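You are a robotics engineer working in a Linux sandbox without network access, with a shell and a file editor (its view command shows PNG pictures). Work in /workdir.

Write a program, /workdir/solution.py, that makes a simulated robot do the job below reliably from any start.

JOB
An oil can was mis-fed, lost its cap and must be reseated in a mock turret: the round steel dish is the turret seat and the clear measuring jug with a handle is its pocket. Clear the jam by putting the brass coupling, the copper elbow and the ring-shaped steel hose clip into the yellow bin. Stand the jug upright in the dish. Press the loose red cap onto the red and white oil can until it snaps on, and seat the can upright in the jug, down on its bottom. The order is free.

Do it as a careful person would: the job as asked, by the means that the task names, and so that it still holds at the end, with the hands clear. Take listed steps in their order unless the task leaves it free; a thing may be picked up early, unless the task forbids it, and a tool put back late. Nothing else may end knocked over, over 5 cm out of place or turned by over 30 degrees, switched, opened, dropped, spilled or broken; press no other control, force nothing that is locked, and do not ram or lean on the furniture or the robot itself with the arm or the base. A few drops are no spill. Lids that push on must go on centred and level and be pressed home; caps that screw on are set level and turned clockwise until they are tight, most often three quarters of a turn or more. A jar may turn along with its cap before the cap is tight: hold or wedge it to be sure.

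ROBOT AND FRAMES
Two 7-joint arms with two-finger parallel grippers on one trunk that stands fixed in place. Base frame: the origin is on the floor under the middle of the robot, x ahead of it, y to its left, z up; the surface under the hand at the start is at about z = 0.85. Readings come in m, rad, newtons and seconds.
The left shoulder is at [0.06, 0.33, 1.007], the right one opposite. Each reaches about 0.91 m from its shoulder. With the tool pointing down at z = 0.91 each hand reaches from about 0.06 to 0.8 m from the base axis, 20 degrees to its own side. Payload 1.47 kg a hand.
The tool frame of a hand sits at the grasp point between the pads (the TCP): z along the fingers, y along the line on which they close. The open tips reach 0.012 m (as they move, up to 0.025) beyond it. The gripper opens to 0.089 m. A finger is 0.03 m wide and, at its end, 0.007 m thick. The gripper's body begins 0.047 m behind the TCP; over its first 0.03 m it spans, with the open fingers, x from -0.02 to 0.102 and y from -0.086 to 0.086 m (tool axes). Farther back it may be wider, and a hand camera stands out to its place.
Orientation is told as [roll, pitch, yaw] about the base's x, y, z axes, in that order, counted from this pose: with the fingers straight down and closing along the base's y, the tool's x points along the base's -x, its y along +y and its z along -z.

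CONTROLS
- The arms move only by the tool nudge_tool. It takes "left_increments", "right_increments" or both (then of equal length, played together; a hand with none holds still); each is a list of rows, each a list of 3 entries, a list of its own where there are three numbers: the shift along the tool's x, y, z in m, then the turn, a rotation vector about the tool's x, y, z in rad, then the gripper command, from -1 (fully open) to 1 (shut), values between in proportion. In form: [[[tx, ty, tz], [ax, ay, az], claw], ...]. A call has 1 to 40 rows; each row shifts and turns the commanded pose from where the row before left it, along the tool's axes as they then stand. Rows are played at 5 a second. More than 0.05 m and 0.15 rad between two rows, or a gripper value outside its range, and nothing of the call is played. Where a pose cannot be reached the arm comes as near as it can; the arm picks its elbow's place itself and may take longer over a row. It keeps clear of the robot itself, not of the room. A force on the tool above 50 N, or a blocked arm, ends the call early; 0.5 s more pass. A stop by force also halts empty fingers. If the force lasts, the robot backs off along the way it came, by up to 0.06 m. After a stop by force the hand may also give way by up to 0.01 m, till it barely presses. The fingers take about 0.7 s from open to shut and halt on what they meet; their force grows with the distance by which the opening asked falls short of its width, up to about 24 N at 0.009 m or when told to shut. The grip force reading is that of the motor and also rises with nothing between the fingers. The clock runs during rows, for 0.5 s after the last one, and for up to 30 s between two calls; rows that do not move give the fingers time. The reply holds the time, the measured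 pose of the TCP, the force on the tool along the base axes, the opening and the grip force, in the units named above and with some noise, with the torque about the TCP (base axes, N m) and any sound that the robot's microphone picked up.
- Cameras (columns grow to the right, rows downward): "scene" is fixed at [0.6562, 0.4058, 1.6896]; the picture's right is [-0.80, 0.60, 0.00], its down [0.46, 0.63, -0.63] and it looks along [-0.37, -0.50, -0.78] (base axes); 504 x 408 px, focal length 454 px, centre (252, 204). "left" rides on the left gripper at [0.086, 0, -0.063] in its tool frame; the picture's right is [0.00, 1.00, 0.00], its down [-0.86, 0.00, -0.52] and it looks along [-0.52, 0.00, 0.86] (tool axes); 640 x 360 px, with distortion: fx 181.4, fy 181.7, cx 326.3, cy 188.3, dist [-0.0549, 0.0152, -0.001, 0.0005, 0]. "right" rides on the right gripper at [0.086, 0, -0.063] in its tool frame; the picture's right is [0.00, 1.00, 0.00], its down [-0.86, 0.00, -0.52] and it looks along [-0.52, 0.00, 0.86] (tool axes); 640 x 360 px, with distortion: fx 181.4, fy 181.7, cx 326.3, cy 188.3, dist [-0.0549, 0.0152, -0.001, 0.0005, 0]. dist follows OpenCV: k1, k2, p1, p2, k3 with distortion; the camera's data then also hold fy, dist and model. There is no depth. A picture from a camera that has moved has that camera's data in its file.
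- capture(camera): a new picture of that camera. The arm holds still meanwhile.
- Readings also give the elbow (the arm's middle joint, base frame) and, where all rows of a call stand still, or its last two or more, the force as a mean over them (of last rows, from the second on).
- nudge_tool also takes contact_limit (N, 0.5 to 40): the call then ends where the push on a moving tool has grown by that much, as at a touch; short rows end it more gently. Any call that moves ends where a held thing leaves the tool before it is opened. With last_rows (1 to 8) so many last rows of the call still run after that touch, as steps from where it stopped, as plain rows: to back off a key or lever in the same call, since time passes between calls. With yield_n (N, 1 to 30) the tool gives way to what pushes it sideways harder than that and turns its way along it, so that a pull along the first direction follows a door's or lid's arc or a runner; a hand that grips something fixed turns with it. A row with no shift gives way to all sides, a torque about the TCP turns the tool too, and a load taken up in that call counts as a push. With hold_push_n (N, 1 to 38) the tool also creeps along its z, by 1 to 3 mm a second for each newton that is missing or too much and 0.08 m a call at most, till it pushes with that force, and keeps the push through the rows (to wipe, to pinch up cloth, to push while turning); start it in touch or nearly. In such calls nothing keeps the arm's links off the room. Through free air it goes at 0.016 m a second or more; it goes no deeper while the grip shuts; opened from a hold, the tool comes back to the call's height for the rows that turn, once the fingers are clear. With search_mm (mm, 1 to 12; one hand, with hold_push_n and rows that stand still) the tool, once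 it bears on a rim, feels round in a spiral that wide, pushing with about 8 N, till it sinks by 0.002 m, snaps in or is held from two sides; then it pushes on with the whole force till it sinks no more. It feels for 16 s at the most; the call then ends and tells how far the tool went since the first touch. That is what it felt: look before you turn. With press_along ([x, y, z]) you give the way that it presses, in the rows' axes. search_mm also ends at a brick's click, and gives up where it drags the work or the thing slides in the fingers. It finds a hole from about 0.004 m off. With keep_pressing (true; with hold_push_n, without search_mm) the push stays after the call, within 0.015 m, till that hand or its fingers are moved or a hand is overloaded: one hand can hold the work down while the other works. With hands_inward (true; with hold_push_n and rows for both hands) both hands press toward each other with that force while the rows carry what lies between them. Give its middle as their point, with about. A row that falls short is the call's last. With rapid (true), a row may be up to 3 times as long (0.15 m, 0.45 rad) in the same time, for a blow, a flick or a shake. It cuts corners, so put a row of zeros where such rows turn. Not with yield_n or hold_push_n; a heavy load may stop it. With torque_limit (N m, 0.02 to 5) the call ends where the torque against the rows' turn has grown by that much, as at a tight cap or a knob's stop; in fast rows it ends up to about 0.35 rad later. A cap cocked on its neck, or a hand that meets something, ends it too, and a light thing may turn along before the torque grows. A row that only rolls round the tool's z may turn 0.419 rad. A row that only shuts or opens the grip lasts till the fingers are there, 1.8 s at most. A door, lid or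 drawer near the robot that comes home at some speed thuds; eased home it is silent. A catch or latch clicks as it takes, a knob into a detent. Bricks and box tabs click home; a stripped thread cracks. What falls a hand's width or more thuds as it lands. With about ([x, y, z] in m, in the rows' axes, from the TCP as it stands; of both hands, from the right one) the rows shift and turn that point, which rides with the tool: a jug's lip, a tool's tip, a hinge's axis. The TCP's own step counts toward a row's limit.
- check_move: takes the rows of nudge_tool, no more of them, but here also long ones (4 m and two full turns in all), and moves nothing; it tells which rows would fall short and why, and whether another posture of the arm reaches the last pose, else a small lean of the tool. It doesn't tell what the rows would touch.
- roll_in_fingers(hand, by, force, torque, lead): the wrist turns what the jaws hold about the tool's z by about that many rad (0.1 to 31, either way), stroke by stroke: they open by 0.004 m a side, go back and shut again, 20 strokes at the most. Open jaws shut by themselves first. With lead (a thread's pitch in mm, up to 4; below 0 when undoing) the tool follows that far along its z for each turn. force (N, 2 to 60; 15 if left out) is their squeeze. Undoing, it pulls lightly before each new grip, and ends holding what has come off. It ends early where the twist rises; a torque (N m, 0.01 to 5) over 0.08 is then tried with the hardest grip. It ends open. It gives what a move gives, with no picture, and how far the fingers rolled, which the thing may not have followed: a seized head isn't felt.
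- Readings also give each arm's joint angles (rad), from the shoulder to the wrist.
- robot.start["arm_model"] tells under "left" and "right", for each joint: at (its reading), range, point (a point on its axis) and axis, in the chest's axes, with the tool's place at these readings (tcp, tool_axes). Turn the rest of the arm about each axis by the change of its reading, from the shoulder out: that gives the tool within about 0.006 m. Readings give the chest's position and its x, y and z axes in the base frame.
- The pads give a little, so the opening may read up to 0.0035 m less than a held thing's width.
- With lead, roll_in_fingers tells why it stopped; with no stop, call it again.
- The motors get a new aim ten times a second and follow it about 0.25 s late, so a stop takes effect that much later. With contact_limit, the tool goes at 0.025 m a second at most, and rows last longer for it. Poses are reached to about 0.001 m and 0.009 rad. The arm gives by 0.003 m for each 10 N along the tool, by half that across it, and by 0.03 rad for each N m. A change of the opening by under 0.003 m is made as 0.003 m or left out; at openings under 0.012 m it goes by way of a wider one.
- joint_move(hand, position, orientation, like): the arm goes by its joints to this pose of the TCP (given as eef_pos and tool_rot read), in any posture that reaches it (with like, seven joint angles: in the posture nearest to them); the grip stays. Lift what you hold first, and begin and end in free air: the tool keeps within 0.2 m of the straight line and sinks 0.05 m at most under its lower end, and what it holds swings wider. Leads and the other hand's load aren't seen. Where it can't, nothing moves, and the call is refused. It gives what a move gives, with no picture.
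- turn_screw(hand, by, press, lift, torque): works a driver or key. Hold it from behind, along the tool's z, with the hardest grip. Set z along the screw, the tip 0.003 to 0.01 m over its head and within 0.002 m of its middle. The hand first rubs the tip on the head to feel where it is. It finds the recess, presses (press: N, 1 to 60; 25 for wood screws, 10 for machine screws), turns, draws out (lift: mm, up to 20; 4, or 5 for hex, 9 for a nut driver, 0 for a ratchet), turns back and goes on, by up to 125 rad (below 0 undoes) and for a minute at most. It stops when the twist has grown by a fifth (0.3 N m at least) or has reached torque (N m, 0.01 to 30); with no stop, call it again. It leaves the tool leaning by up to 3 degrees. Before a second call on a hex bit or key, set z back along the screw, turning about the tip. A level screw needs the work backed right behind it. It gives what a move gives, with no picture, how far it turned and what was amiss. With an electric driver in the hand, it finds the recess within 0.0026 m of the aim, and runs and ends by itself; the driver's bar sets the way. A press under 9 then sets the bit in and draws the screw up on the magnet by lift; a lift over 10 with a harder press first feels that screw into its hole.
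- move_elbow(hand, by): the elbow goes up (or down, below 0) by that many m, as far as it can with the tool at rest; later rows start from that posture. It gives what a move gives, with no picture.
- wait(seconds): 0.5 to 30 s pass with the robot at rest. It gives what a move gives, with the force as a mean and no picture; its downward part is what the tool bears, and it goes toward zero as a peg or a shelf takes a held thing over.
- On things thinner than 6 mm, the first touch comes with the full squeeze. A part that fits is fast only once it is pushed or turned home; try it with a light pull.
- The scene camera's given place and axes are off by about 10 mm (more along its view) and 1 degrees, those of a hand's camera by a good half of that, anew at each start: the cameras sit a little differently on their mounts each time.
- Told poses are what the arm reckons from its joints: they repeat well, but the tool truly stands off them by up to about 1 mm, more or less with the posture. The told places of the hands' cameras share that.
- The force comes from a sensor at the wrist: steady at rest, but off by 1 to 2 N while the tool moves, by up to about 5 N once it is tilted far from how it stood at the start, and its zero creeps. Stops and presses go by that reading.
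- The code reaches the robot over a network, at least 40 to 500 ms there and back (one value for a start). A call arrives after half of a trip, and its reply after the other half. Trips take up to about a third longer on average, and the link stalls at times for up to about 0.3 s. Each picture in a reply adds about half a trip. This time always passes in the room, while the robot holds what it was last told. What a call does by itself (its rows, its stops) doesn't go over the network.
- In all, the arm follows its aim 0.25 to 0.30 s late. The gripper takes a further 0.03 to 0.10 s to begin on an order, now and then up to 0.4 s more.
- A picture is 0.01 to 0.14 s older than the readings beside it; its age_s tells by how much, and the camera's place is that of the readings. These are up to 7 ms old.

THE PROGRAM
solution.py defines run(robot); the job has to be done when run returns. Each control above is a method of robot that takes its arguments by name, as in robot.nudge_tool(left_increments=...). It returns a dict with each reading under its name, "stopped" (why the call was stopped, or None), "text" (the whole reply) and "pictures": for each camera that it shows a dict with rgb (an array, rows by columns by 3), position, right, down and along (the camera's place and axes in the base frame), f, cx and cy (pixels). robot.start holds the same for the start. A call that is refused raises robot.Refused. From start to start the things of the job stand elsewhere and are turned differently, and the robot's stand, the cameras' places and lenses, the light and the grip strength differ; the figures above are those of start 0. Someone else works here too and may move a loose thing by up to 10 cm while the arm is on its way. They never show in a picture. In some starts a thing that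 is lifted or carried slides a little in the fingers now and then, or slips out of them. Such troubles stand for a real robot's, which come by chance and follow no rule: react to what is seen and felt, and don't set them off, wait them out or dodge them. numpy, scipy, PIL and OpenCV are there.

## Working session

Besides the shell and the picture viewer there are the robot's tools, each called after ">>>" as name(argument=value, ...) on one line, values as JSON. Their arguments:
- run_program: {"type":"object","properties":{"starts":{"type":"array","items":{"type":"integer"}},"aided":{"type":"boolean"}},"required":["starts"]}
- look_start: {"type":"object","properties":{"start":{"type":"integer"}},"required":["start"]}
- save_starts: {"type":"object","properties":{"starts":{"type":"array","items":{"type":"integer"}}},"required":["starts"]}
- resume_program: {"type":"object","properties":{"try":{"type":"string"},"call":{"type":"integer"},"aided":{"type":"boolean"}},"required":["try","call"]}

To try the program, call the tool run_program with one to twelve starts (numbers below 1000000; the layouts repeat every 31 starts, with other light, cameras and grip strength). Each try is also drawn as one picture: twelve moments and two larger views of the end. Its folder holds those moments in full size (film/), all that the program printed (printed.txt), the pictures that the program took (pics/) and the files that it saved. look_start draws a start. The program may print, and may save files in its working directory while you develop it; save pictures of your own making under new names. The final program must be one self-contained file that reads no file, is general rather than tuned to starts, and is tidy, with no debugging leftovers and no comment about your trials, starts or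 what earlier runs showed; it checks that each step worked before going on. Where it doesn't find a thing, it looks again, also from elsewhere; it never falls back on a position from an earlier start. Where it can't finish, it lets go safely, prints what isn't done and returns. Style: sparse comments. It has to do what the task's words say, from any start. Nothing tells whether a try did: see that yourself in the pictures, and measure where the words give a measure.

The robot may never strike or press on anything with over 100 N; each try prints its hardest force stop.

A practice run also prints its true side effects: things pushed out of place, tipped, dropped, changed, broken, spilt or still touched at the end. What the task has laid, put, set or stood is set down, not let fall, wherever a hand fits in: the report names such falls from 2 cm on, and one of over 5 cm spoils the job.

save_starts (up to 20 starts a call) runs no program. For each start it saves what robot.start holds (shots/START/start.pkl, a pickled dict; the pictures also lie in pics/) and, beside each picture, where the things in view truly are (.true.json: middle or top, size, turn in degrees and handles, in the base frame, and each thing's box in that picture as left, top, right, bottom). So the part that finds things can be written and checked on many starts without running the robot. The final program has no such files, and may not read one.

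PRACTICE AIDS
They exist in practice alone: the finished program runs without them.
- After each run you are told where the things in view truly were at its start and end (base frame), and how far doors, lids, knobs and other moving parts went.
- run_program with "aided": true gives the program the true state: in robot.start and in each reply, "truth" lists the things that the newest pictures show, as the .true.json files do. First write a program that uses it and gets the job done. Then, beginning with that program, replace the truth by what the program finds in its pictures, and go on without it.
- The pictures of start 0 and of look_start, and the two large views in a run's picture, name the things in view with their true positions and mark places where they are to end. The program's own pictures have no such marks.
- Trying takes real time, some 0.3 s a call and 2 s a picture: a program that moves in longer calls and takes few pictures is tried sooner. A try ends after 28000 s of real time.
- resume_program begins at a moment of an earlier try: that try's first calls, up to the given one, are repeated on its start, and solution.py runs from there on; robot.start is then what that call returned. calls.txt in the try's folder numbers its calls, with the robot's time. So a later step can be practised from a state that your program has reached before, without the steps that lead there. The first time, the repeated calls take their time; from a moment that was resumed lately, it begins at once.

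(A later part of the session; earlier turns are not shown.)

```bash
cd /workdir; ls runs | tail -20; for s in 27 28; do echo == $s; grep -v "choose" runs/012_start$s/dbg.txt | cut -c1-190 | head -90; done
```

```text
008_start40
008_start42
008_start44
008_start46
008_start47
008_start48
008_start49
009_start19
010_start19
011_start19
012_start21
012_start22
012_start23
012_start24
012_start25
012_start27
012_start28
012_start29
012_start30
012_start45
== 27
   0.0 STEP get_bearings
  29.6   find cap n7 pic 6 0.65 [ 0.3591 -0.0965  0.    ] err -0.9 3.5 0
  29.6   fit_mount [7] 155
  29.6 mount [-0.0019  0.0015  0.0007  0.003   0.0005 -0.0024 -0.9435]
  29.6   find dish n7 pic 6 1.31 [ 0.3792 -0.2631  0.    ] err 0.2 -0.1 0
  29.6   find bin n7 pic 6 0.65 [ 0.369  -0.4894  0.    ] err -1.0 0.6 0
  29.6   find cap n7 pic 6 0.70 [ 0.3593 -0.0987  0.    ] err -0.7 1.3 0
  29.6   find can n7 pic 6 0.98 [0.5293 0.0138 0.    ] err 0.3 -0.2 0
  29.6   find jug n7 pic 6 0.89 [0.3981 0.1664 3.2812] err 0.9 0.7 1
  29.6   find bottle n7 pic 6 0.56 [ 0.6669 -0.0634  0.    ] err -3.1 -3.4 0
  29.6   find beaker n7 pic 6 0.81 [ 0.6989 -0.2001  0.    ] err 0.9 -0.1 0
  29.6   find elbow n7 pic 6 0.60 [ 0.3659 -0.25    2.9496] err 1.7 -0.6 -2
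  29.6   find coupling n7 pic 6 0.52 [ 0.4087 -0.2692  1.4137] err -0.3 -1.2 0
  29.6   find clip n7 pic 6 0.40 [ 0.5496 -0.4082  3.1416] err 1.0 -0.6 8
  42.3   find cap n1 pic 7 0.94 [ 0.3603 -0.1002  0.    ] err 0.3 -0.2 0
  42.3   fit_cap (2,) {} [ 0.3594 -0.0995  0.85  ] [-0.8863  0.6441  0.    ] 23 true [ 0.36 -0.1   0.  ]
  49.5   find cap n1 pic 8 0.94 [ 0.363  -0.1044  0.    ] err 3.0 -4.4 0
  49.5   fit_cap (2,) {} [ 0.3608 -0.101   0.85  ] [-2.1812  3.3384  0.    ] 24 true [ 0.36 -0.1   0.  ]
  49.5   fit_mount [9] 211
  49.5 mount [-0.0029  0.0015 -0.0012  0.002   0.0054 -0.0013 -0.9853]
  49.5   find dish n7 pic 8 1.15 [ 0.3788 -0.262   0.    ] err -0.2 1.0 0
  49.5   find bin n7 pic 8 0.60 [ 0.3678 -0.4898  0.    ] err -2.2 0.2 0
  49.5   find cap n7 pic 8 0.71 [ 0.3588 -0.0985  0.    ] err -1.2 1.5 0
  49.5   find can n7 pic 8 0.85 [0.5296 0.014  0.    ] err 0.6 -0.0 0
  49.5   find jug n7 pic 8 0.86 [0.3978 0.1672 3.2812] err 0.6 1.5 1
  49.5   find bottle n7 pic 8 0.56 [ 0.6673 -0.063   0.    ] err -2.7 -3.0 0
  49.5   find beaker n7 pic 8 0.83 [ 0.6996 -0.1997  0.    ] err 1.6 0.3 0
  49.5   find elbow n7 pic 8 0.59 [ 0.3653 -0.2488  2.9496] err 1.2 0.6 -2
  49.5   find coupling n7 pic 8 0.51 [ 0.4084 -0.2686  1.4137] err -0.6 -0.6 0
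  49.5   find clip n7 pic 8 0.37 [ 0.5502 -0.4065  3.1416] err 1.7 1.2 8
  49.5 STEP clear clip
  72.0   find clip n1 pic 9 0.28 [ 0.5431 -0.4071  0.6981] err -5.5 0.6 -131
  75.8   find clip n1 pic 10 0.45 [ 0.5482 -0.4084  3.1416] err -0.3 -0.7 8
  75.8 PRINT clear clip: the clip is not where it was seen | [ 0.4921 -0.3612  1.0157 -0.6686  0.625   0.    ] 0.0619 None
 105.6   find dish n7 pic 17 1.22 [ 0.3794 -0.2622  0.    ] err 0.4 0.8 0
 105.6   find bin n7 pic 17 0.57 [ 0.3691 -0.4904 -0.0175] err -0.9 -0.4 0
 105.6   find cap n7 pic 17 0.74 [ 0.3603 -0.102   0.    ] err 0.3 -2.0 0
 105.6   find can n7 pic 17 0.76 [0.5297 0.0141 0.    ] err 0.7 0.1 0
 105.6   find jug n7 pic 17 0.83 [0.3983 0.1665 3.2812] err 1.1 0.8 1
 105.6   find bottle n7 pic 17 0.59 [ 0.6678 -0.0612  0.    ] err -2.2 -1.2 0
 105.6   find beaker n7 pic 17 0.80 [ 0.6998 -0.1995  0.    ] err 1.8 0.5 0
 105.6   find elbow n7 pic 17 0.59 [ 0.3659 -0.2492  2.9496] err 1.7 0.2 -2
 105.6   find coupling n7 pic 17 0.49 [ 0.4088 -0.2676  1.4137] err -0.2 0.4 0
 105.6   find clip n7 pic 17 0.37 [0.3811 0.3193 2.618 ] err -167.4 726.9 -21
 120.4   find clip n1 pic 18 0.57 [0.3815 0.3146 2.618 ] err -167.0 722.2 -21
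 127.1   find clip n1 pic 19 0.45 [0.3779 0.3148 0.6981] err -170.7 722.5 -131
 127.1   touch [0.3658 0.3153 0.8941] [-0.2, -0.1, 0.8]
 130.4   find clip n1 pic 20 0.35 [0.3762 0.3901 1.3963] err -172.4 797.7 -91
 130.4 PRINT clear clip: the fingers met something on the way down | [ 0.3658  0.3153  0.8941 -0.0005  0.628   0.0057] 0.056 stopped in row 8 (right hand): the force on the tool changed by a
 134.9   find clip n1 pic 21 0.56 [0.3795 0.3708 1.3963] err -169.0 778.4 -91
 139.9   find clip n1 pic 22 0.52 [0.3811 0.4485 3.6652] err -167.4 856.1 38
 144.2   find clip n1 pic 23 0.53 [0.3819 0.446  0.3491] err -166.6 853.6 -152
 150.7   find clip n1 pic 24 0.44 [0.3789 0.444  4.3633] err -169.6 851.6 78
 150.7   touch [0.3705 0.432  0.8937] [0.4, 0.5, 1.9]
 153.8   find clip n1 pic 25 0.37 [0.3789 0.444  4.3633] err -169.6 851.6 78
 153.8 PRINT clear clip: the fingers met something on the way down | [ 0.3705  0.432   0.8937  0.8751  0.838  -0.0013] 0.0557 stopped in row 7 (right hand): the force on the tool changed by 
 160.2   find clip n1 pic 26 0.54 [0.382  0.4455 3.6652] err -166.6 853.2 38
 166.9   find clip n1 pic 27 0.41 [0.379  0.4441 4.3633] err -169.5 851.7 78
 166.9   touch [0.3695 0.4352 0.8935] [0.6, 0.1, 1.5]
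 170.3   find clip n1 pic 28 0.36 [0.3788 0.4441 4.3633] err -169.8 851.7 78
 170.3 PRINT clear clip: the fingers met something on the way down | [ 0.3695  0.4352  0.8935  0.7869  0.833  -0.0034] 0.056 stopped in row 8 (right hand): the force on the tool changed by a
 176.7   find clip n1 pic 29 0.56 [0.3821 0.4457 3.6652] err -166.5 853.4 38
 183.5   find clip n1 pic 30 0.40 [0.3793 0.4443 4.3633] err -169.3 851.9 78
 183.5   touch [0.3708 0.4328 0.8936] [0.1, 0.1, 1.6]
 186.8   find clip n1 pic 31 0.25 [0.2943 0.5628 3.4907] err -254.3 970.5 27
 186.8 PRINT clear clip: the fingers met something on the way down | [0.3708 0.4328 0.8936 0.7831 0.834  0.0013] 0.056 stopped in row 8 (right hand): the force on the tool changed by as much
 191.9   find clip n1 pic 32 0.56 [0.382  0.4455 0.3491] err -166.6 853.1 -152
 198.7   find clip n1 pic 33 0.42 [0.3793 0.4439 4.3633] err -169.2 851.6 78
 198.7   touch [0.3711 0.4324 0.8936] [0.0, 0.4, 1.4]
 202.1   find clip n1 pic 34 0.36 [0.3793 0.4444 4.3633] err -169.3 852.0 78
 202.1 PRINT clear clip: the fingers met something on the way down | [ 0.3711  0.4324  0.8936  0.8709  0.843  -0.0033] 0.056 stopped in row 8 (right hand): the force on the tool changed by a
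 207.0   find clip n1 pic 35 0.55 [0.3818 0.4458 0.3491] err -166.7 853.4 -152
 213.7   find clip n1 pic 36 0.41 [0.3791 0.4439 4.3633] err -169.4 851.5 78
 213.7   touch [0.3709 0.4328 0.8939] [0.1, -0.1, 1.5]
 217.0   find clip n1 pic 37 0.27 [0.2942 0.5625 3.4907] err -254.3 970.2 27
 217.0 PRINT clear clip: the fingers met something on the way down | [0.3709 0.4328 0.8939 0.8733 0.832  0.0034] 0.056 stopped in row 8 (right hand): the force on the tool changed by as much
 217.0 STEP stand_clear
 221.8 STEP clear elbow
 230.5 PRINT clear elbow: the arm fell short | [ 0.3113 -0.2401  0.9604 -0.1896  0.002   0.005 ] 0.0608 None
 233.1   find dish n1 pic 38 1.08 [ 0.3789 -0.2636  0.    ] err -0.1 -0.6 0
 233.1   find coupling n1 pic 38 0.70 [ 0.41   -0.2679  1.4137] err 1.0 0.1 0
 233.1   find elbow n1 pic 38 0.67 [ 0.3672 -0.2512  2.9147] err 3.0 -1.8 -4
 239.2   find elbow n1 pic 39 0.51 [ 0.3658 -0.2493  2.9845] err 1.6 0.1 0
 242.7   find elbow n1 pic 40 0.44 [ 0.3655 -0.2487  3.0194] err 1.4 0.7 2
 245.2 take elbow 0.046
 252.2   find bin n1 pic 41 0.57 [ 0.3706 -0.4917  0.    ] err 0.6 -1.7 0
 254.6   touch [ 0.4191 -0.4567  0.8872] [0.0, -0.1, -0.2]
 261.1 set_down True [-0.0002  0.0019  0.002  -0.0012  0.0021  0.001 ]
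 267.1   find bin n1 pic 42 0.61 [ 0.3686 -0.4915  0.    ] err -1.4 -1.5 0
 267.1 STEP clear coupling
== 28
   0.0 STEP get_bearings
  27.6   find cap n7 pic 6 0.47 [ 0.3107 -0.0989  0.    ] err 0.7 1.1 0
  27.6   fit_mount [7] 149
  27.6 mount [ 0.0088  0.0081 -0.0137  0.0065  0.0049 -0.0028 -0.8409]
  27.6   find dish n7 pic 6 1.09 [ 0.34   -0.2427  0.    ] err 0.0 0.3 0
  27.6   find bin n7 pic 6 0.59 [ 0.2965 -0.4909  1.3439] err -0.5 0.1 0
  27.6   find cap n7 pic 6 0.69 [ 0.3096 -0.0977  0.    ] err -0.4 2.3 0
  27.6   find can n7 pic 6 0.84 [ 0.4498 -0.1074  0.    ] err 0.8 -0.4 0
  27.6   find jug n7 pic 6 0.75 [0.3705 0.0941 2.6529] err 1.2 0.2 2
  27.6   find bottle n7 pic 6 0.48 [ 0.6202 -0.0741  0.    ] err 0.2 -14.1 0
  27.6   find beaker n7 pic 6 0.67 [ 0.6993 -0.1435  0.    ] err 1.3 -0.5 0
  27.6   find elbow n7 pic 6 0.50 [ 0.3513 -0.2288  1.5359] err -0.2 -2.3 -2
  27.6   find coupling n7 pic 6 0.48 [ 0.3401 -0.2732  0.    ] err 0.1 -0.2 0
  27.6   find clip n7 pic 6 0.44 [ 0.5208 -0.3563  0.    ] err -1.6 1.4 3
  38.9   find cap n1 pic 7 0.94 [ 0.3087 -0.0986  0.    ] err -1.3 1.4 0
  38.9   fit_cap (2,) {} [ 0.308  -0.0976  0.85  ] [-0.7599  1.0258  0.    ] 31 true [ 0.31 -0.1   0.  ]
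  45.5   find cap n1 pic 8 0.94 [ 0.3135 -0.1052  0.    ] err 3.5 -5.2 0
  45.5   fit_cap (2,) {} [ 0.3117 -0.1019  0.85  ] [-1.8181  3.2381  0.    ] 34 true [ 0.31 -0.1   0.  ]
  45.5   fit_mount [9] 194
  45.5 mount [ 0.0096  0.0044 -0.0144 -0.0003  0.0026 -0.0063 -0.9265]
  45.5   find dish n7 pic 8 1.15 [ 0.3394 -0.243   0.    ] err -0.6 -0.0 0
  45.5   find bin n7 pic 8 0.57 [ 0.2965 -0.4915  1.3265] err -0.5 -0.5 0
  45.5   find cap n7 pic 8 0.70 [ 0.3089 -0.0984  0.    ] err -1.1 1.6 0
  45.5   find can n7 pic 8 0.96 [ 0.4485 -0.1072  0.    ] err -0.5 -0.2 0
  45.5   find jug n7 pic 8 0.84 [0.3693 0.0939 2.6529] err -0.1 0.1 2
  45.5   find bottle n7 pic 8 0.46 [ 0.622 -0.073  0.   ] err 2.0 -13.0 0
  45.5   find beaker n7 pic 8 0.67 [ 0.7006 -0.1433  0.    ] err 2.6 -0.3 0
  45.5   find elbow n7 pic 8 0.49 [ 0.3507 -0.229   1.5359] err -0.9 -2.5 -2
  45.5   find coupling n7 pic 8 0.47 [ 0.3391 -0.2731  0.    ] err -0.9 -0.1 0
  45.5   find clip n7 pic 8 0.49 [ 0.5221 -0.3575  0.    ] err -0.3 0.3 3
  45.5 STEP clear clip
  57.2   find clip n1 pic 9 0.68 [ 0.5223 -0.3584  0.1745] err -0.1 -0.7 13
  63.0   find clip n1 pic 10 0.54 [ 0.5235 -0.3582  0.    ] err 1.1 -0.5 3
  65.8   find clip n1 pic 11 0.61 [ 0.5226 -0.3585  0.6981] err 0.2 -0.8 43
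  67.6 take clip 0.0415
  72.0   find bin n1 pic 12 0.54 [ 0.2972 -0.4912  1.3265] err 0.2 -0.2 0
  74.2   touch [ 0.3414 -0.4521  0.8811] [0.3, 0.5, 0.2]
  81.0 set_down True [ 0.0005 -0.0001 -0.0046 -0.0019 -0.0049  0.    ]
  85.2   find bin n1 pic 13 0.55 [ 0.2976 -0.4916  1.3265] err 0.6 -0.6 0
  85.2 STEP clear elbow
  91.9   find dish n1 pic 14 1.30 [ 0.3403 -0.243   0.    ] err 0.3 -0.0 0
  91.9   find coupling n1 pic 14 0.48 [ 0.3401 -0.2728  0.    ] err 0.1 0.2 0
  91.9   find elbow n1 pic 14 0.72 [ 0.3511 -0.2281  1.5359] err -0.4 -1.6 -2
  97.0   find elbow n1 pic 15 0.58 [ 0.3509 -0.2293  1.5359] err -0.6 -2.8 -2
  99.8   find elbow n1 pic 16 0.54 [ 0.3488 -0.2357  1.501 ] err -2.7 -9.2 -4
 101.8 take elbow 0.0455
 109.4   find bin n1 pic 17 0.55 [ 0.2971 -0.4914  1.3439] err 0.1 -0.4 0
 111.1   touch [ 0.328  -0.4475  0.8916] [0.4, 0.7, -0.4]
 117.3 set_down True [ 0.0003 -0.0003  0.0063 -0.0012  0.0031  0.0019]
 121.4   find bin n1 pic 18 0.58 [ 0.2977 -0.4918  1.3265] err 0.7 -0.8 0
 121.4 STEP clear coupling
 124.9   find dish n1 pic 19 1.78 [ 0.3398 -0.243   0.    ] err -0.2 -0.0 0
 124.9   find coupling n1 pic 19 0.78 [ 0.3403 -0.2734  0.    ] err 0.3 -0.4 0
 129.8   find coupling n1 pic 20 0.44 [ 0.348  -0.2336  0.0349] err -0.0 -0.6 2
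 129.8 PRINT clear coupling: the coupling has moved | [ 0.3395 -0.274   0.9334 -0.0016 -0.     -0.002 ] 0.0408 None
 133.5   find dish n1 pic 21 1.43 [ 0.3398 -0.2432  0.    ] err -0.2 -0.2 0
 133.5   find coupling n1 pic 21 0.77 [ 0.3479 -0.2334  0.    ] err -0.1 -0.4 0
 138.4   find coupling n1 pic 22 0.61 [ 0.3459 -0.2333  0.    ] err -2.1 -0.3 0
 141.3   find coupling n1 pic 23 0.24 [ 0.3467 -0.2613  0.    ] err -1.3 -28.3 0
 143.3 take coupling 0.0307
 143.3   STOP stopped in row 5 (right hand): the held thing left the tool; the commanded pose is now the measured one
 144.9 PRINT clear coupling: it slipped out of the fingers | [ 0.3461 -0.2369  0.9957 -0.0456  0.008   0.002 ] 0.0 stopped in row 5 (right hand): the held thing left the tool; the commanded 
 147.1   find dish n1 pic 24 1.45 [ 0.3398 -0.2432  0.    ] err -0.2 -0.2 0
 147.1   find coupling n1 pic 24 0.69 [ 0.3476 -0.2276  2.7751] err 0.6 -0.6 -179
 152.1   find coupling n1 pic 25 0.56 [ 0.3452 -0.226   2.7227] err -1.8 1.0 178
 154.9   find coupling n1 pic 26 0.25 [ 0.3257 -0.2342  1.6057] err -21.3 -7.2 114
 156.8 take coupling 0.0307
 168.2   find bin n1 pic 27 0.62 [ 0.2967 -0.49    1.3439] err -0.3 1.0 0
 169.7   touch [ 0.2743 -0.4427  0.8882] [-0.3, 0.6, -0.2]
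 176.3 set_down True [ 0.0002 -0.0005  0.0016 -0.0045 -0.0019  0.0019]
 180.5   find bin n1 pic 28 0.61 [ 0.297  -0.49    1.3439] err 0.0 1.0 0
 180.5 STEP stand_jug
 186.8   find jug n1 pic 29 1.09 [0.3704 0.0942 2.6529] err 1.0 0.3 2
 192.6   find jug n1 pic 30 0.51 [0.3703 0.0929 4.5379] err 0.9 -0.9 109
 195.8   find jug n1 pic 31 0.35 [0.3704 0.0935 3.2114] err 1.0 -0.3 34
 198.6 take jug 0.0055
 200.9 weight 1.60
 205.2   find dish n1 pic 32 0.93 [ 0.3399 -0.2434  0.    ] err -0.1 -0.4 0
 206.5   touch [ 0.3647 -0.1905  1.0005] [0.4, -0.2, 0.2]
 209.3 set_down True [-0.0003  0.001  -0.0003 -0.0001  0.002  -0.004 ]
 213.9   find dish n1 pic 33 1.71 [ 0.3403 -0.2434  0.    ] err 0.3 -0.4 0
 213.9   find jug n1 pic 33 0.78 [ 0.3388 -0.2411  1.7453] err 0.6 0.3 -49
 213.9 STEP cap_can
 220.1   find cap n1 pic 34 0.92 [ 0.3095 -0.0997  0.    ] err -0.5 0.3 0
 220.1   fit_cap (2,) {} [ 0.3097 -0.0998  0.85  ] [ 0.2452 -0.0953  0.    ] 34 true [ 0.31 -0.1   0.  ]
 225.9   find cap n1 pic 35 0.78 [ 0.3051 -0.1043  0.    ] err -4.9 -4.3 0
 228.7   find cap n1 pic 36 0.49 [ 0.3294 -0.0861  0.    ] err 19.4 13.9 0
 230.7 take cap 0.0653
 234.4   find can n1 pic 37 1.13 [ 0.449  -0.1072  0.    ] err -0.0 -0.2 0
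 234.4   fit_cap () {'in_hand': True} [ 0.4192 -0.1572  1.0646] [-1.5119  0.1125  0.3997] 18 true [ 0.419  -0.156   0.0175]
```

View /workdir/start0/pics/000_scene.png

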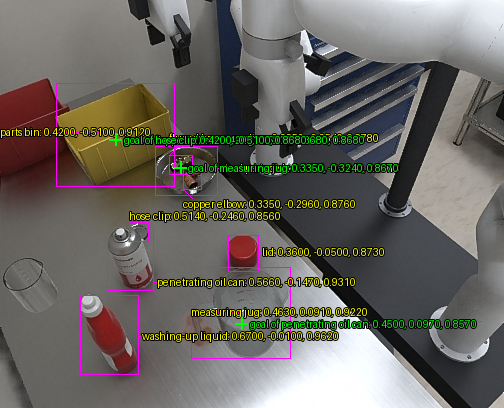

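```bash
cd /workdir; for s in 25 45; do echo == $s; grep -v "n7 pic" runs/012_start$s/dbg.txt | cut -c1-200 | head -50; done; grep -h "set_down\|fit_cap ()\|weight\|heard" runs/012_start*/dbg.txt | cut -c1-150 | sort -k2,2 -s | head -120
```

```text
== 25
   0.0 STEP get_bearings
  33.0   fit_mount [7] 143
  33.0 mount [-0.0057 -0.0001 -0.0017 -0.0001 -0.0046  0.0032 -0.9531]
  44.5   find cap n1 pic 7 0.90 [ 0.3559 -0.0513  0.    ] err -4.1 -1.3 0
  44.5   fit_cap (2,) {} [ 0.3592 -0.0495  0.85  ] [3.2687 1.7801 0.    ] 22 true [ 0.36 -0.05  0.  ]
  51.0   find cap n1 pic 8 0.93 [ 0.3627 -0.054   0.    ] err 2.7 -4.0 0
  51.0   fit_cap (2,) {} [ 0.3601 -0.0507  0.85  ] [-2.5975  3.3184  0.    ] 22 true [ 0.36 -0.05  0.  ]
  51.0   fit_mount [9] 195
  51.0 mount [-0.0064  0.0008 -0.0035  0.0016 -0.0007  0.0026 -1.042 ]
  51.0 STEP clear clip
  51.0   choose [ 0.267  -0.4521  0.8783 -0.6981  0.8378  0.    ]
  51.0   STOP stopped in row 38 (right hand): the arm was blocked (forearm on something outside); the commanded pose is now the measured one
  66.4 PRINT clear clip: stopped in row 38 (right hand): the arm was blocked (forearm on something outside); the commanded pose is now the measured one | [ 0.2607 -0.3079  1.0619  0.1706  0.583  -0.00
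  66.4   choose [ 0.267  -0.4521  0.8783 -0.6981  0.8378  0.    ]
  67.7   STOP stopped in row 2 (right hand): the arm was blocked (upper arm on something outside); the commanded pose is now the measured one
  69.8 PRINT clear clip: stopped in row 2 (right hand): the arm was blocked (upper arm on something outside); the commanded pose is now the measured one | [ 0.261  -0.3103  1.0596  0.1657  0.576  -0.0
  69.8   choose [ 0.267  -0.4521  0.8783 -0.6981  0.8378  0.    ]
  71.1   STOP stopped in row 2 (right hand): the arm was blocked; the commanded pose is now the measured one
  73.2 PRINT clear clip: stopped in row 2 (right hand): the arm was blocked; the commanded pose is now the measured one | [ 0.2633 -0.3099  1.0695  0.169   0.571  -0.0118] 0.0564 stopped in row 2 (rig
  73.2   choose [ 0.267  -0.4521  0.8783 -0.6981  0.8378  0.    ]
  74.6   STOP stopped in row 5 (right hand): the arm was blocked (upper arm on something outside); the commanded pose is now the measured one
  76.0 PRINT clear clip: stopped in row 5 (right hand): the arm was blocked (upper arm on something outside); the commanded pose is now the measured one | [ 0.2568 -0.321   1.0581  0.0657  0.595  -0.0
  76.0   choose [ 0.267  -0.4521  0.8783 -0.6981  0.8378  0.    ]
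  77.2   STOP stopped in row 2 (right hand): the arm was blocked; the commanded pose is now the measured one
  78.4 PRINT clear clip: stopped in row 2 (right hand): the arm was blocked; the commanded pose is now the measured one | [ 0.2567 -0.3218  1.0576  0.0641  0.5901 -0.0141] 0.0564 stopped in row 2 (rig
  78.4   choose [ 0.267  -0.4521  0.8783 -0.6981  0.8378  0.    ]
  79.6   STOP stopped in row 2 (right hand): the arm was blocked (upper arm on something outside); the commanded pose is now the measured one
  80.7 PRINT clear clip: stopped in row 2 (right hand): the arm was blocked (upper arm on something outside); the commanded pose is now the measured one | [ 0.2567 -0.3226  1.0567  0.0619  0.5861 -0.0
  80.7   choose [ 0.267  -0.4521  0.8783 -0.6981  0.8378  0.    ]
  81.9   STOP stopped in row 2 (right hand): the arm was blocked; the commanded pose is now the measured one
  83.2 PRINT clear clip: stopped in row 2 (right hand): the arm was blocked; the commanded pose is now the measured one | [ 0.2567 -0.3233  1.0561  0.0603  0.5812 -0.0217] 0.0564 stopped in row 2 (rig
  83.2 STEP stand_clear
  84.5 STEP clear elbow
  84.5   choose [ 0.465  -0.3104  0.8915 -0.0698  0.      0.    ]
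  88.2   find dish n1 pic 9 1.39 [ 0.4426 -0.3096  0.    ] err -0.4 0.4 0
  88.2   find coupling n1 pic 9 0.52 [ 0.4133 -0.308   1.501 ] err 0.3 0.0 179
  88.2   find elbow n1 pic 9 0.72 [ 0.4578 -0.3227 -0.0698] err -1.1 0.2 0
  88.2   choose [ 0.4646 -0.3112  0.8915 -0.0698  0.      0.    ]
  93.1   find elbow n1 pic 10 0.63 [ 0.4521 -0.3209  6.161 ] err -6.8 2.0 -3
  95.8   find elbow n1 pic 11 0.41 [ 0.4466 -0.3202 -0.1745] err -12.3 2.7 -6
  97.6 take elbow 0.0456
  97.6   choose [ 0.4213 -0.6315  0.8853 -0.1222  0.2269  0.    ]
 102.3   find bin n1 pic 12 0.52 [ 0.3807 -0.5841  4.852 ] err -0.3 0.9 0
 102.3   choose [ 0.4074 -0.6309  0.8853  0.1396  0.2269  0.    ]
 104.5   touch [ 0.4072 -0.6304  0.8837] [0.6, 0.4, 1.1]
 111.2 set_down True [-0.0002  0.0005 -0.0016 -0.      0.0021  0.    ]
 115.4   find bin n1 pic 13 0.64 [ 0.3813 -0.5837  4.852 ] err 0.3 1.3 0
 115.4 STEP clear coupling
 115.4   choose [ 0.4133 -0.308   0.8932  1.501   0.      0.    ]
 119.4   find dish n1 pic 14 0.96 [ 0.4428 -0.3091  0.    ] err -0.2 0.9 0
== 45
   0.0 STEP get_bearings
  26.6   fit_mount [7] 165
  26.6 mount [-0.0012  0.0039  0.0011 -0.0008 -0.     -0.0063 -1.0529]
  37.5   find cap n1 pic 7 0.87 [ 0.5083 -0.1019  0.    ] err -1.7 -1.9 0
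  37.5   fit_cap (2,) {} [ 0.5088 -0.0995  0.85  ] [0.4812 2.3919 0.    ] 27 true [ 0.51 -0.1   0.  ]
  44.3   find cap n1 pic 8 0.94 [ 0.5136 -0.1044  0.    ] err 3.6 -4.4 0
  44.3   fit_cap (2,) {} [ 0.5116 -0.1009  0.85  ] [-2.0588  3.4338  0.    ] 18 true [ 0.51 -0.1   0.  ]
  44.3   fit_mount [9] 229
  44.3 mount [-0.003   0.0055 -0.0018  0.0041  0.0054 -0.0066 -1.0519]
  44.3 STEP clear clip
  44.3 PRINT clear clip: it is out of reach | [ 0.5355 -0.1513  0.9854  2.0456  0.005   0.002 ] 0.0196 None
  44.3 PRINT clear clip: it is out of reach | [ 0.5355 -0.1513  0.9854  2.0456  0.005   0.002 ] 0.0196 None
  44.3 PRINT clear clip: it is out of reach | [ 0.5355 -0.1513  0.9854  2.0456  0.005   0.002 ] 0.0196 None
  44.3 PRINT clear clip: it is out of reach | [ 0.5355 -0.1513  0.9854  2.0456  0.005   0.002 ] 0.0196 None
  44.3 PRINT clear clip: it is out of reach | [ 0.5355 -0.1513  0.9854  2.0456  0.005   0.002 ] 0.0196 None
  44.3 PRINT clear clip: it is out of reach | [ 0.5355 -0.1513  0.9854  2.0456  0.005   0.002 ] 0.0196 None
  44.3 PRINT clear clip: it is out of reach | [ 0.5355 -0.1513  0.9854  2.0456  0.005   0.002 ] 0.0196 None
  44.3 STEP stand_clear
  53.5 STEP clear elbow
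  53.5   choose [ 0.5459 -0.2527  0.8915  2.426   0.      0.    ]
  56.6   find dish n1 pic 9 1.14 [ 0.5631 -0.2649  0.    ] err 0.1 0.1 0
  56.6   find coupling n1 pic 9 0.54 [ 0.5866 -0.2849  0.8203] err -0.4 -0.9 -4
  56.6   find elbow n1 pic 9 0.79 [ 0.5576 -0.2474  2.4958] err 0.4 -1.4 1
  56.6   choose [ 0.5456 -0.2534  0.8915  2.4958  0.      0.    ]
  62.0   find elbow n1 pic 10 0.67 [ 0.5613 -0.2494  2.426 ] err 4.1 -3.4 -2
  65.0   find elbow n1 pic 11 0.52 [ 0.5662 -0.254   2.426 ] err 9.0 -8.0 -2
  67.2 take elbow 0.046
  67.2   choose [ 0.6201 -0.4313  0.8852  1.309   0.2269  0.    ]
  73.2   find bin n1 pic 12 0.55 [ 0.5693 -0.4642  0.0175] err -0.7 -1.2 0
  73.2   choose [ 0.6174 -0.4303  0.8852  1.3265  0.2269  0.    ]
  75.0   touch [ 0.6177 -0.4297  0.8808] [-0.1, -0.2, 0.2]
  81.7 set_down True [ 0.0003  0.0006 -0.0044 -0.0019  0.0021  0.    ]
  86.1   find bin n1 pic 13 0.61 [ 0.5689 -0.4627  0.0175] err -1.1 -0.7 0
  86.1 STEP clear coupling
  86.1   choose [ 0.5866 -0.2849  0.8932  0.8203  0.      0.    ]
  89.4   find dish n1 pic 14 1.46 [ 0.5629 -0.2649  0.    ] err -0.1 0.1 0
  89.4   find coupling n1 pic 14 0.72 [ 0.5871 -0.2838  0.925 ] err 0.1 0.2 0
  89.4   choose [ 0.5871 -0.2838  0.8932  0.925   0.      0.    ]
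  94.6   find coupling n1 pic 15 0.59 [ 0.5859 -0.2851  0.9076] err -1.1 -1.1 0
  97.6   find coupling n1 pic 16 0.27 [ 0.5922 -0.275   0.9774] err 5.2 9.0 4
  99.8 take coupling 0.0308
  99.8   choose [ 0.6095 -0.4945  0.8866 -1.5533  0.2269  0.    ]
 110.4   find bin n1 pic 17 0.52 [ 0.5676 -0.4625  0.    ] err -2.4 -0.5 0
 110.4   choose [ 0.6076 -0.495   0.8866 -1.5708  0.2269  0.    ]
 112.0   touch [ 0.6069 -0.4946  0.8908] [-0.4, 0.2, -1.1]
 118.5 set_down True [-0.0007  0.0004  0.0042 -0.0002 -0.0019 -0.0019]
 123.0   find bin n1 pic 18 0.50 [ 0.5673 -0.4626  0.    ] err -2.7 -0.6 0
 123.0 STEP stand_jug
 123.0   choose [ 0.4185  0.0797  0.987  -1.5359  0.      0.069 ]
 129.8   find jug n1 pic 19 0.82 [0.4762 0.0802 4.7473] err 0.7 -0.1 0
 216.8   fit_cap () {'in_hand': True} [0.4495 0.0075 1.0662] [-0.0408  0.8917  1.2797] 20 true [0.45  0.006 0.   ]
 253.7   fit_cap () {} [ 0.3898 -0.2122  0.9976] [ 0.0006  0.0335 -0.3661] 35 true [ 0.39  -0.212  0.   ]
 240.7   fit_cap () {'in_hand': True} [ 0.5129 -0.3626  1.0665] [-0.5197  1.4159  1.1057] 19 true [ 0.513 -0.363  0.   ]
 282.9   fit_cap () {} [ 0.3689 -0.2274  0.9979] [ 0.0204 -0.0548 -0.0631] 36 true [ 0.369  -0.227  -0.0175]
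 200.3   fit_cap () {'in_hand': True} [ 0.6138 -0.0938  1.085 ] [-0.1967 -1.4579  1.2185] 19 true [ 0.614  -0.093   0.5236]
 234.3   fit_cap () {} [ 0.3377 -0.2022  0.9984] [-0.0346 -0.015   0.3805] 36 true [ 0.338  -0.202   0.5061]
 213.8   fit_cap () {'in_hand': True} [ 0.5712 -0.293   1.0669] [-1.4543 -0.6778  0.1596] 18 true [ 0.573 -0.291  0.   ]
 247.4   fit_cap () {} [ 0.3397 -0.2481  0.9969] [-0.0233  0.0205 -1.1448] 36 true [ 0.34   -0.247   0.0175]
 211.8   fit_cap () {'in_hand': True} [ 0.5652 -0.1395  1.0663] [-0.3361 -0.3804  1.7932] 16 true [ 0.565 -0.14   0.   ]
 245.8   fit_cap () {} [ 0.4419 -0.3098  0.9979] [ 0.026  -0.0173 -0.1213] 36 true [ 0.442 -0.31   0.   ]
 385.6   fit_cap () {'in_hand': True} [ 0.4872 -0.0265  1.0668] [-1.0923  0.5864  1.5324] 18 true [ 0.488  -0.027  -0.1047]
 428.8   fit_cap () {} [ 0.3815 -0.2655  0.998 ] [-0.0549 -0.0392  0.0222] 36 true [ 0.381  -0.265  -0.1047]
 234.4   fit_cap () {'in_hand': True} [ 0.4192 -0.1572  1.0646] [-1.5119  0.1125  0.3997] 18 true [ 0.419  -0.156   0.0175]
 269.8   fit_cap () {} [ 0.3398 -0.2411  0.9961] [-0.1517  0.1051 -1.8846] 36 true [ 0.34   -0.241   0.0175]
 212.9   fit_cap () {'in_hand': True} [ 0.5763 -0.0414  1.0475] [ 0.8127 -1.4151 -0.6089] 17 true [ 0.575  -0.04    0.5236]
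 245.0   fit_cap () {} [ 0.447  -0.1794  0.9984] [-0.0035 -0.0795  0.3847] 36 true [ 0.447  -0.179   0.2618]
 218.2   fit_cap () {'in_hand': True} [ 0.5788 -0.0375  1.0458] [1.5606 0.3952 1.6485] 17 true [ 0.581  -0.04    0.6109]
 254.5   fit_cap () {} [ 0.3693 -0.2544  0.998 ] [ 0.0179 -0.0226 -0.039 ] 36 true [ 0.371 -0.256  0.384]
 180.3   fit_cap () {'in_hand': True} [ 0.655  -0.0033  1.0377] [-0.4302 -0.028  -0.636 ] 17 true [ 0.657  -0.003   1.5708]
 220.0   fit_cap () {} [ 0.563  -0.2645  0.999 ] [-0.1656  0.0742  1.0053] 36 true [ 0.564  -0.264   1.5708]
 227.0   heard snap [ 0.4976 -0.0208  1.0057] [-1.7, -1.3, 12.5]
 253.6   heard snap [ 0.5678 -0.3785  1.0047] [-4.6, 1.4, 15.9]
 210.1   heard snap [ 0.5637 -0.0633  1.0037] [-3.6, -1.6, 15.0]
 222.6   heard snap [ 0.6013 -0.2443  1.0042] [-4.0, -0.7, 12.4]
 220.9   heard snap [ 0.6049 -0.1787  1.0048] [-0.3, -1.0, 11.6]
 398.9   heard snap [0.5303 0.015  1.0044] [-3.7, -2.2, 14.0]
 243.9   heard snap [ 0.449  -0.1076  1.0046] [-1.2, -1.7, 10.1]
 220.9   heard snap [ 0.5743 -0.0394  1.0051] [-2.8, -1.7, 11.9]
 227.8   heard snap [ 0.5781 -0.0377  1.0045] [-4.5, -1.5, 15.9]
 192.6   heard snap [ 0.7088 -0.0031  1.0095] [-4.1, -1.3, 14.5]
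  82.4 set_down True [-0.0005  0.0008  0.0094 -0.004   0.0001  0.0039]
 118.2 set_down True [ 0.0019  0.0005  0.005  -0.0026  0.0021 -0.0019]
 156.6 set_down True [ 0.0007 -0.0007  0.0027  0.0072 -0.0019  0.0029]
 191.3 set_down True [ 0.0015 -0.0005  0.0001  0.002   0.     -0.002 ]
 224.7 set_down True [ 0.0004 -0.0001  0.0028 -0.002  -0.002   0.    ]
 248.8 set_down True [-0.0017 -0.0002 -0.0002  0.      0.      0.    ]
  89.8 set_down True [-0.0003 -0.0002 -0.005  -0.0034 -0.0019  0.    ]
 136.5 set_down True [ 0.0001 -0.0002 -0.0016  0.0028 -0.0019 -0.0019]
 172.6 set_down True [-0.0002  0.0002  0.0132  0.0005 -0.0039 -0.0039]
 210.6 set_down True [ 0.0016 -0.0003 -0.0001  0.001  -0.      0.003 ]
 249.7 set_down True [-0.0004  0.0002  0.0025 -0.001   0.     -0.005 ]
 277.5 set_down True [-0.0021 -0.0003 -0.0002 -0.001  -0.003   0.003 ]
  83.8 set_down True [-0.0009  0.0004 -0.0049  0.0005 -0.0009  0.0039]
 114.6 set_down True [ 0.0009 -0.0006 -0.0008  0.0037  0.0021  0.0019]
 145.6 set_down True [-0.0004 -0.0009  0.0146  0.0007  0.0021  0.0039]
 177.2 set_down True [ 0.0001  0.0001 -0.0001  0.0002 -0.003  -0.005 ]
 207.2 set_down True [-0.0003 -0.001   0.0022 -0.0016 -0.002   0.007 ]
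 230.0 set_down True [ 0.0006 -0.0013 -0.0001  0.      0.      0.    ]
  84.4 set_down True [-0.0004  0.0016 -0.0025  0.0023  0.0001  0.0029]
 120.6 set_down True [-0.0002 -0.0012  0.0029 -0.005  -0.0019  0.0019]
 157.6 set_down True [ 0.      0.0009  0.0159 -0.0003 -0.0019  0.    ]
 190.2 set_down True [-0.0001  0.0007 -0.0003  0.002   0.      0.005 ]
 220.6 set_down True [-0.0007 -0.0008  0.0013  0.     -0.002  -0.005 ]
 243.1 set_down True [ 0.0006 -0.0005  0.0003  0.      0.      0.    ]
 111.2 set_down True [-0.0002  0.0005 -0.0016 -0.      0.0021  0.    ]
 152.4 set_down True [ 0.0001 -0.0011  0.0019 -0.0013 -0.0019  0.0029]
 186.8 set_down True [ 0.0012  0.0001  0.0001 -0.      0.      0.    ]
 218.8 set_down True [-0.0009  0.0006  0.0029 -0.      0.      0.    ]
 241.3 set_down True [-0.001   0.0003 -0.0003 -0.      0.002  -0.    ]
 261.1 set_down True [-0.0002  0.0019  0.002  -0.0012  0.0021  0.001 ]
 317.1 set_down True [ 0.0007 -0.0012  0.0019  0.0012  0.0021 -0.0019]
 358.1 set_down True [-0.0001  0.0009 -0.0001 -0.0022 -0.003   0.002 ]
 394.7 set_down True [-0.0006  0.0005  0.0018  0.     -0.002  -0.    ]
 423.4 set_down True [ 0.0004 -0.0016 -0.0003 -0.001   0.005   0.    ]
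  81.0 set_down True [ 0.0005 -0.0001 -0.0046 -0.0019 -0.0049  0.    ]
 117.3 set_down True [ 0.0003 -0.0003  0.0063 -0.0012  0.0031  0.0019]
 176.3 set_down True [ 0.0002 -0.0005  0.0016 -0.0045 -0.0019  0.0019]
 209.3 set_down True [-0.0003  0.001  -0.0003 -0.0001  0.002  -0.004 ]
 241.7 set_down True [-0.0004 -0.      0.0017  0.      0.      0.003 ]
 265.2 set_down True [ 0.001  -0.001  -0.0003  0.002   0.      0.    ]
  92.0 set_down True [-0.0001  0.0016 -0.0036 -0.001   0.0031  0.0019]
 127.9 set_down True [-0.0003 -0.0005 -0.0016  0.0011  0.0031  0.0029]
 158.8 set_down True [ 0.0007  0.0007  0.0066 -0.0046 -0.0019  0.0049]
 190.2 set_down True [-0.001  -0.0006 -0.0004 -0.0009 -0.001  -0.001 ]
 219.0 set_down True [-0.0007  0.0004  0.001   0.0034  0.     -0.002 ]
 240.8 set_down True [ 0.0006  0.0004 -0.0003  0.0018 -0.001   0.002 ]
  88.9 set_down True [-0.0008 -0.0006 -0.0052 -0.0057 -0.0019  0.0049]
 127.6 set_down True [ 0.0005 -0.0013  0.0108  0.0002  0.0001  0.0019]
 160.5 set_down True [-0.0004 -0.0006  0.0068  0.0038  0.0021  0.0019]
 193.1 set_down True [ 0.0002  0.001  -0.0014  0.0037  0.001  -0.005 ]
 224.5 set_down True [ 0.0017 -0.0007  0.0039 -0.0016  0.002   0.005 ]
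 249.6 set_down True [-0.0003  0.001  -0.0021 -0.0072 -0.002  -0.004 ]
  81.7 set_down True [ 0.0003  0.0006 -0.0044 -0.0019  0.0021  0.    ]
 118.5 set_down True [-0.0007  0.0004  0.0042 -0.0002 -0.0019 -0.0019]
 152.9 set_down True [ 0.0012 -0.0003  0.0002  0.0003  0.005  -0.    ]
 188.0 set_down True [-0.0001 -0.0003  0.001   0.0026  0.      0.0027]
 215.3 set_down True [-0.0005  0.0016 -0.0001  0.      0.      0.    ]
 182.4 weight 1.60
 231.7 weight 3.20
 201.4 weight 1.50
 259.0 weight 3.00
 168.8 weight 1.90
 214.3 weight 3.30
 182.9 weight 1.80
 226.6 weight 3.20
 178.1 weight 1.80
 225.2 weight 3.30
 347.9 weight 1.60
 404.4 weight 3.30
 200.9 weight 1.60
 248.3 weight 3.10
 182.0 weight 1.60
 225.0 weight 2.90
 184.5 weight 1.70
 232.3 weight 3.30
 144.0 weight 1.40
 197.3 weight 2.80
```

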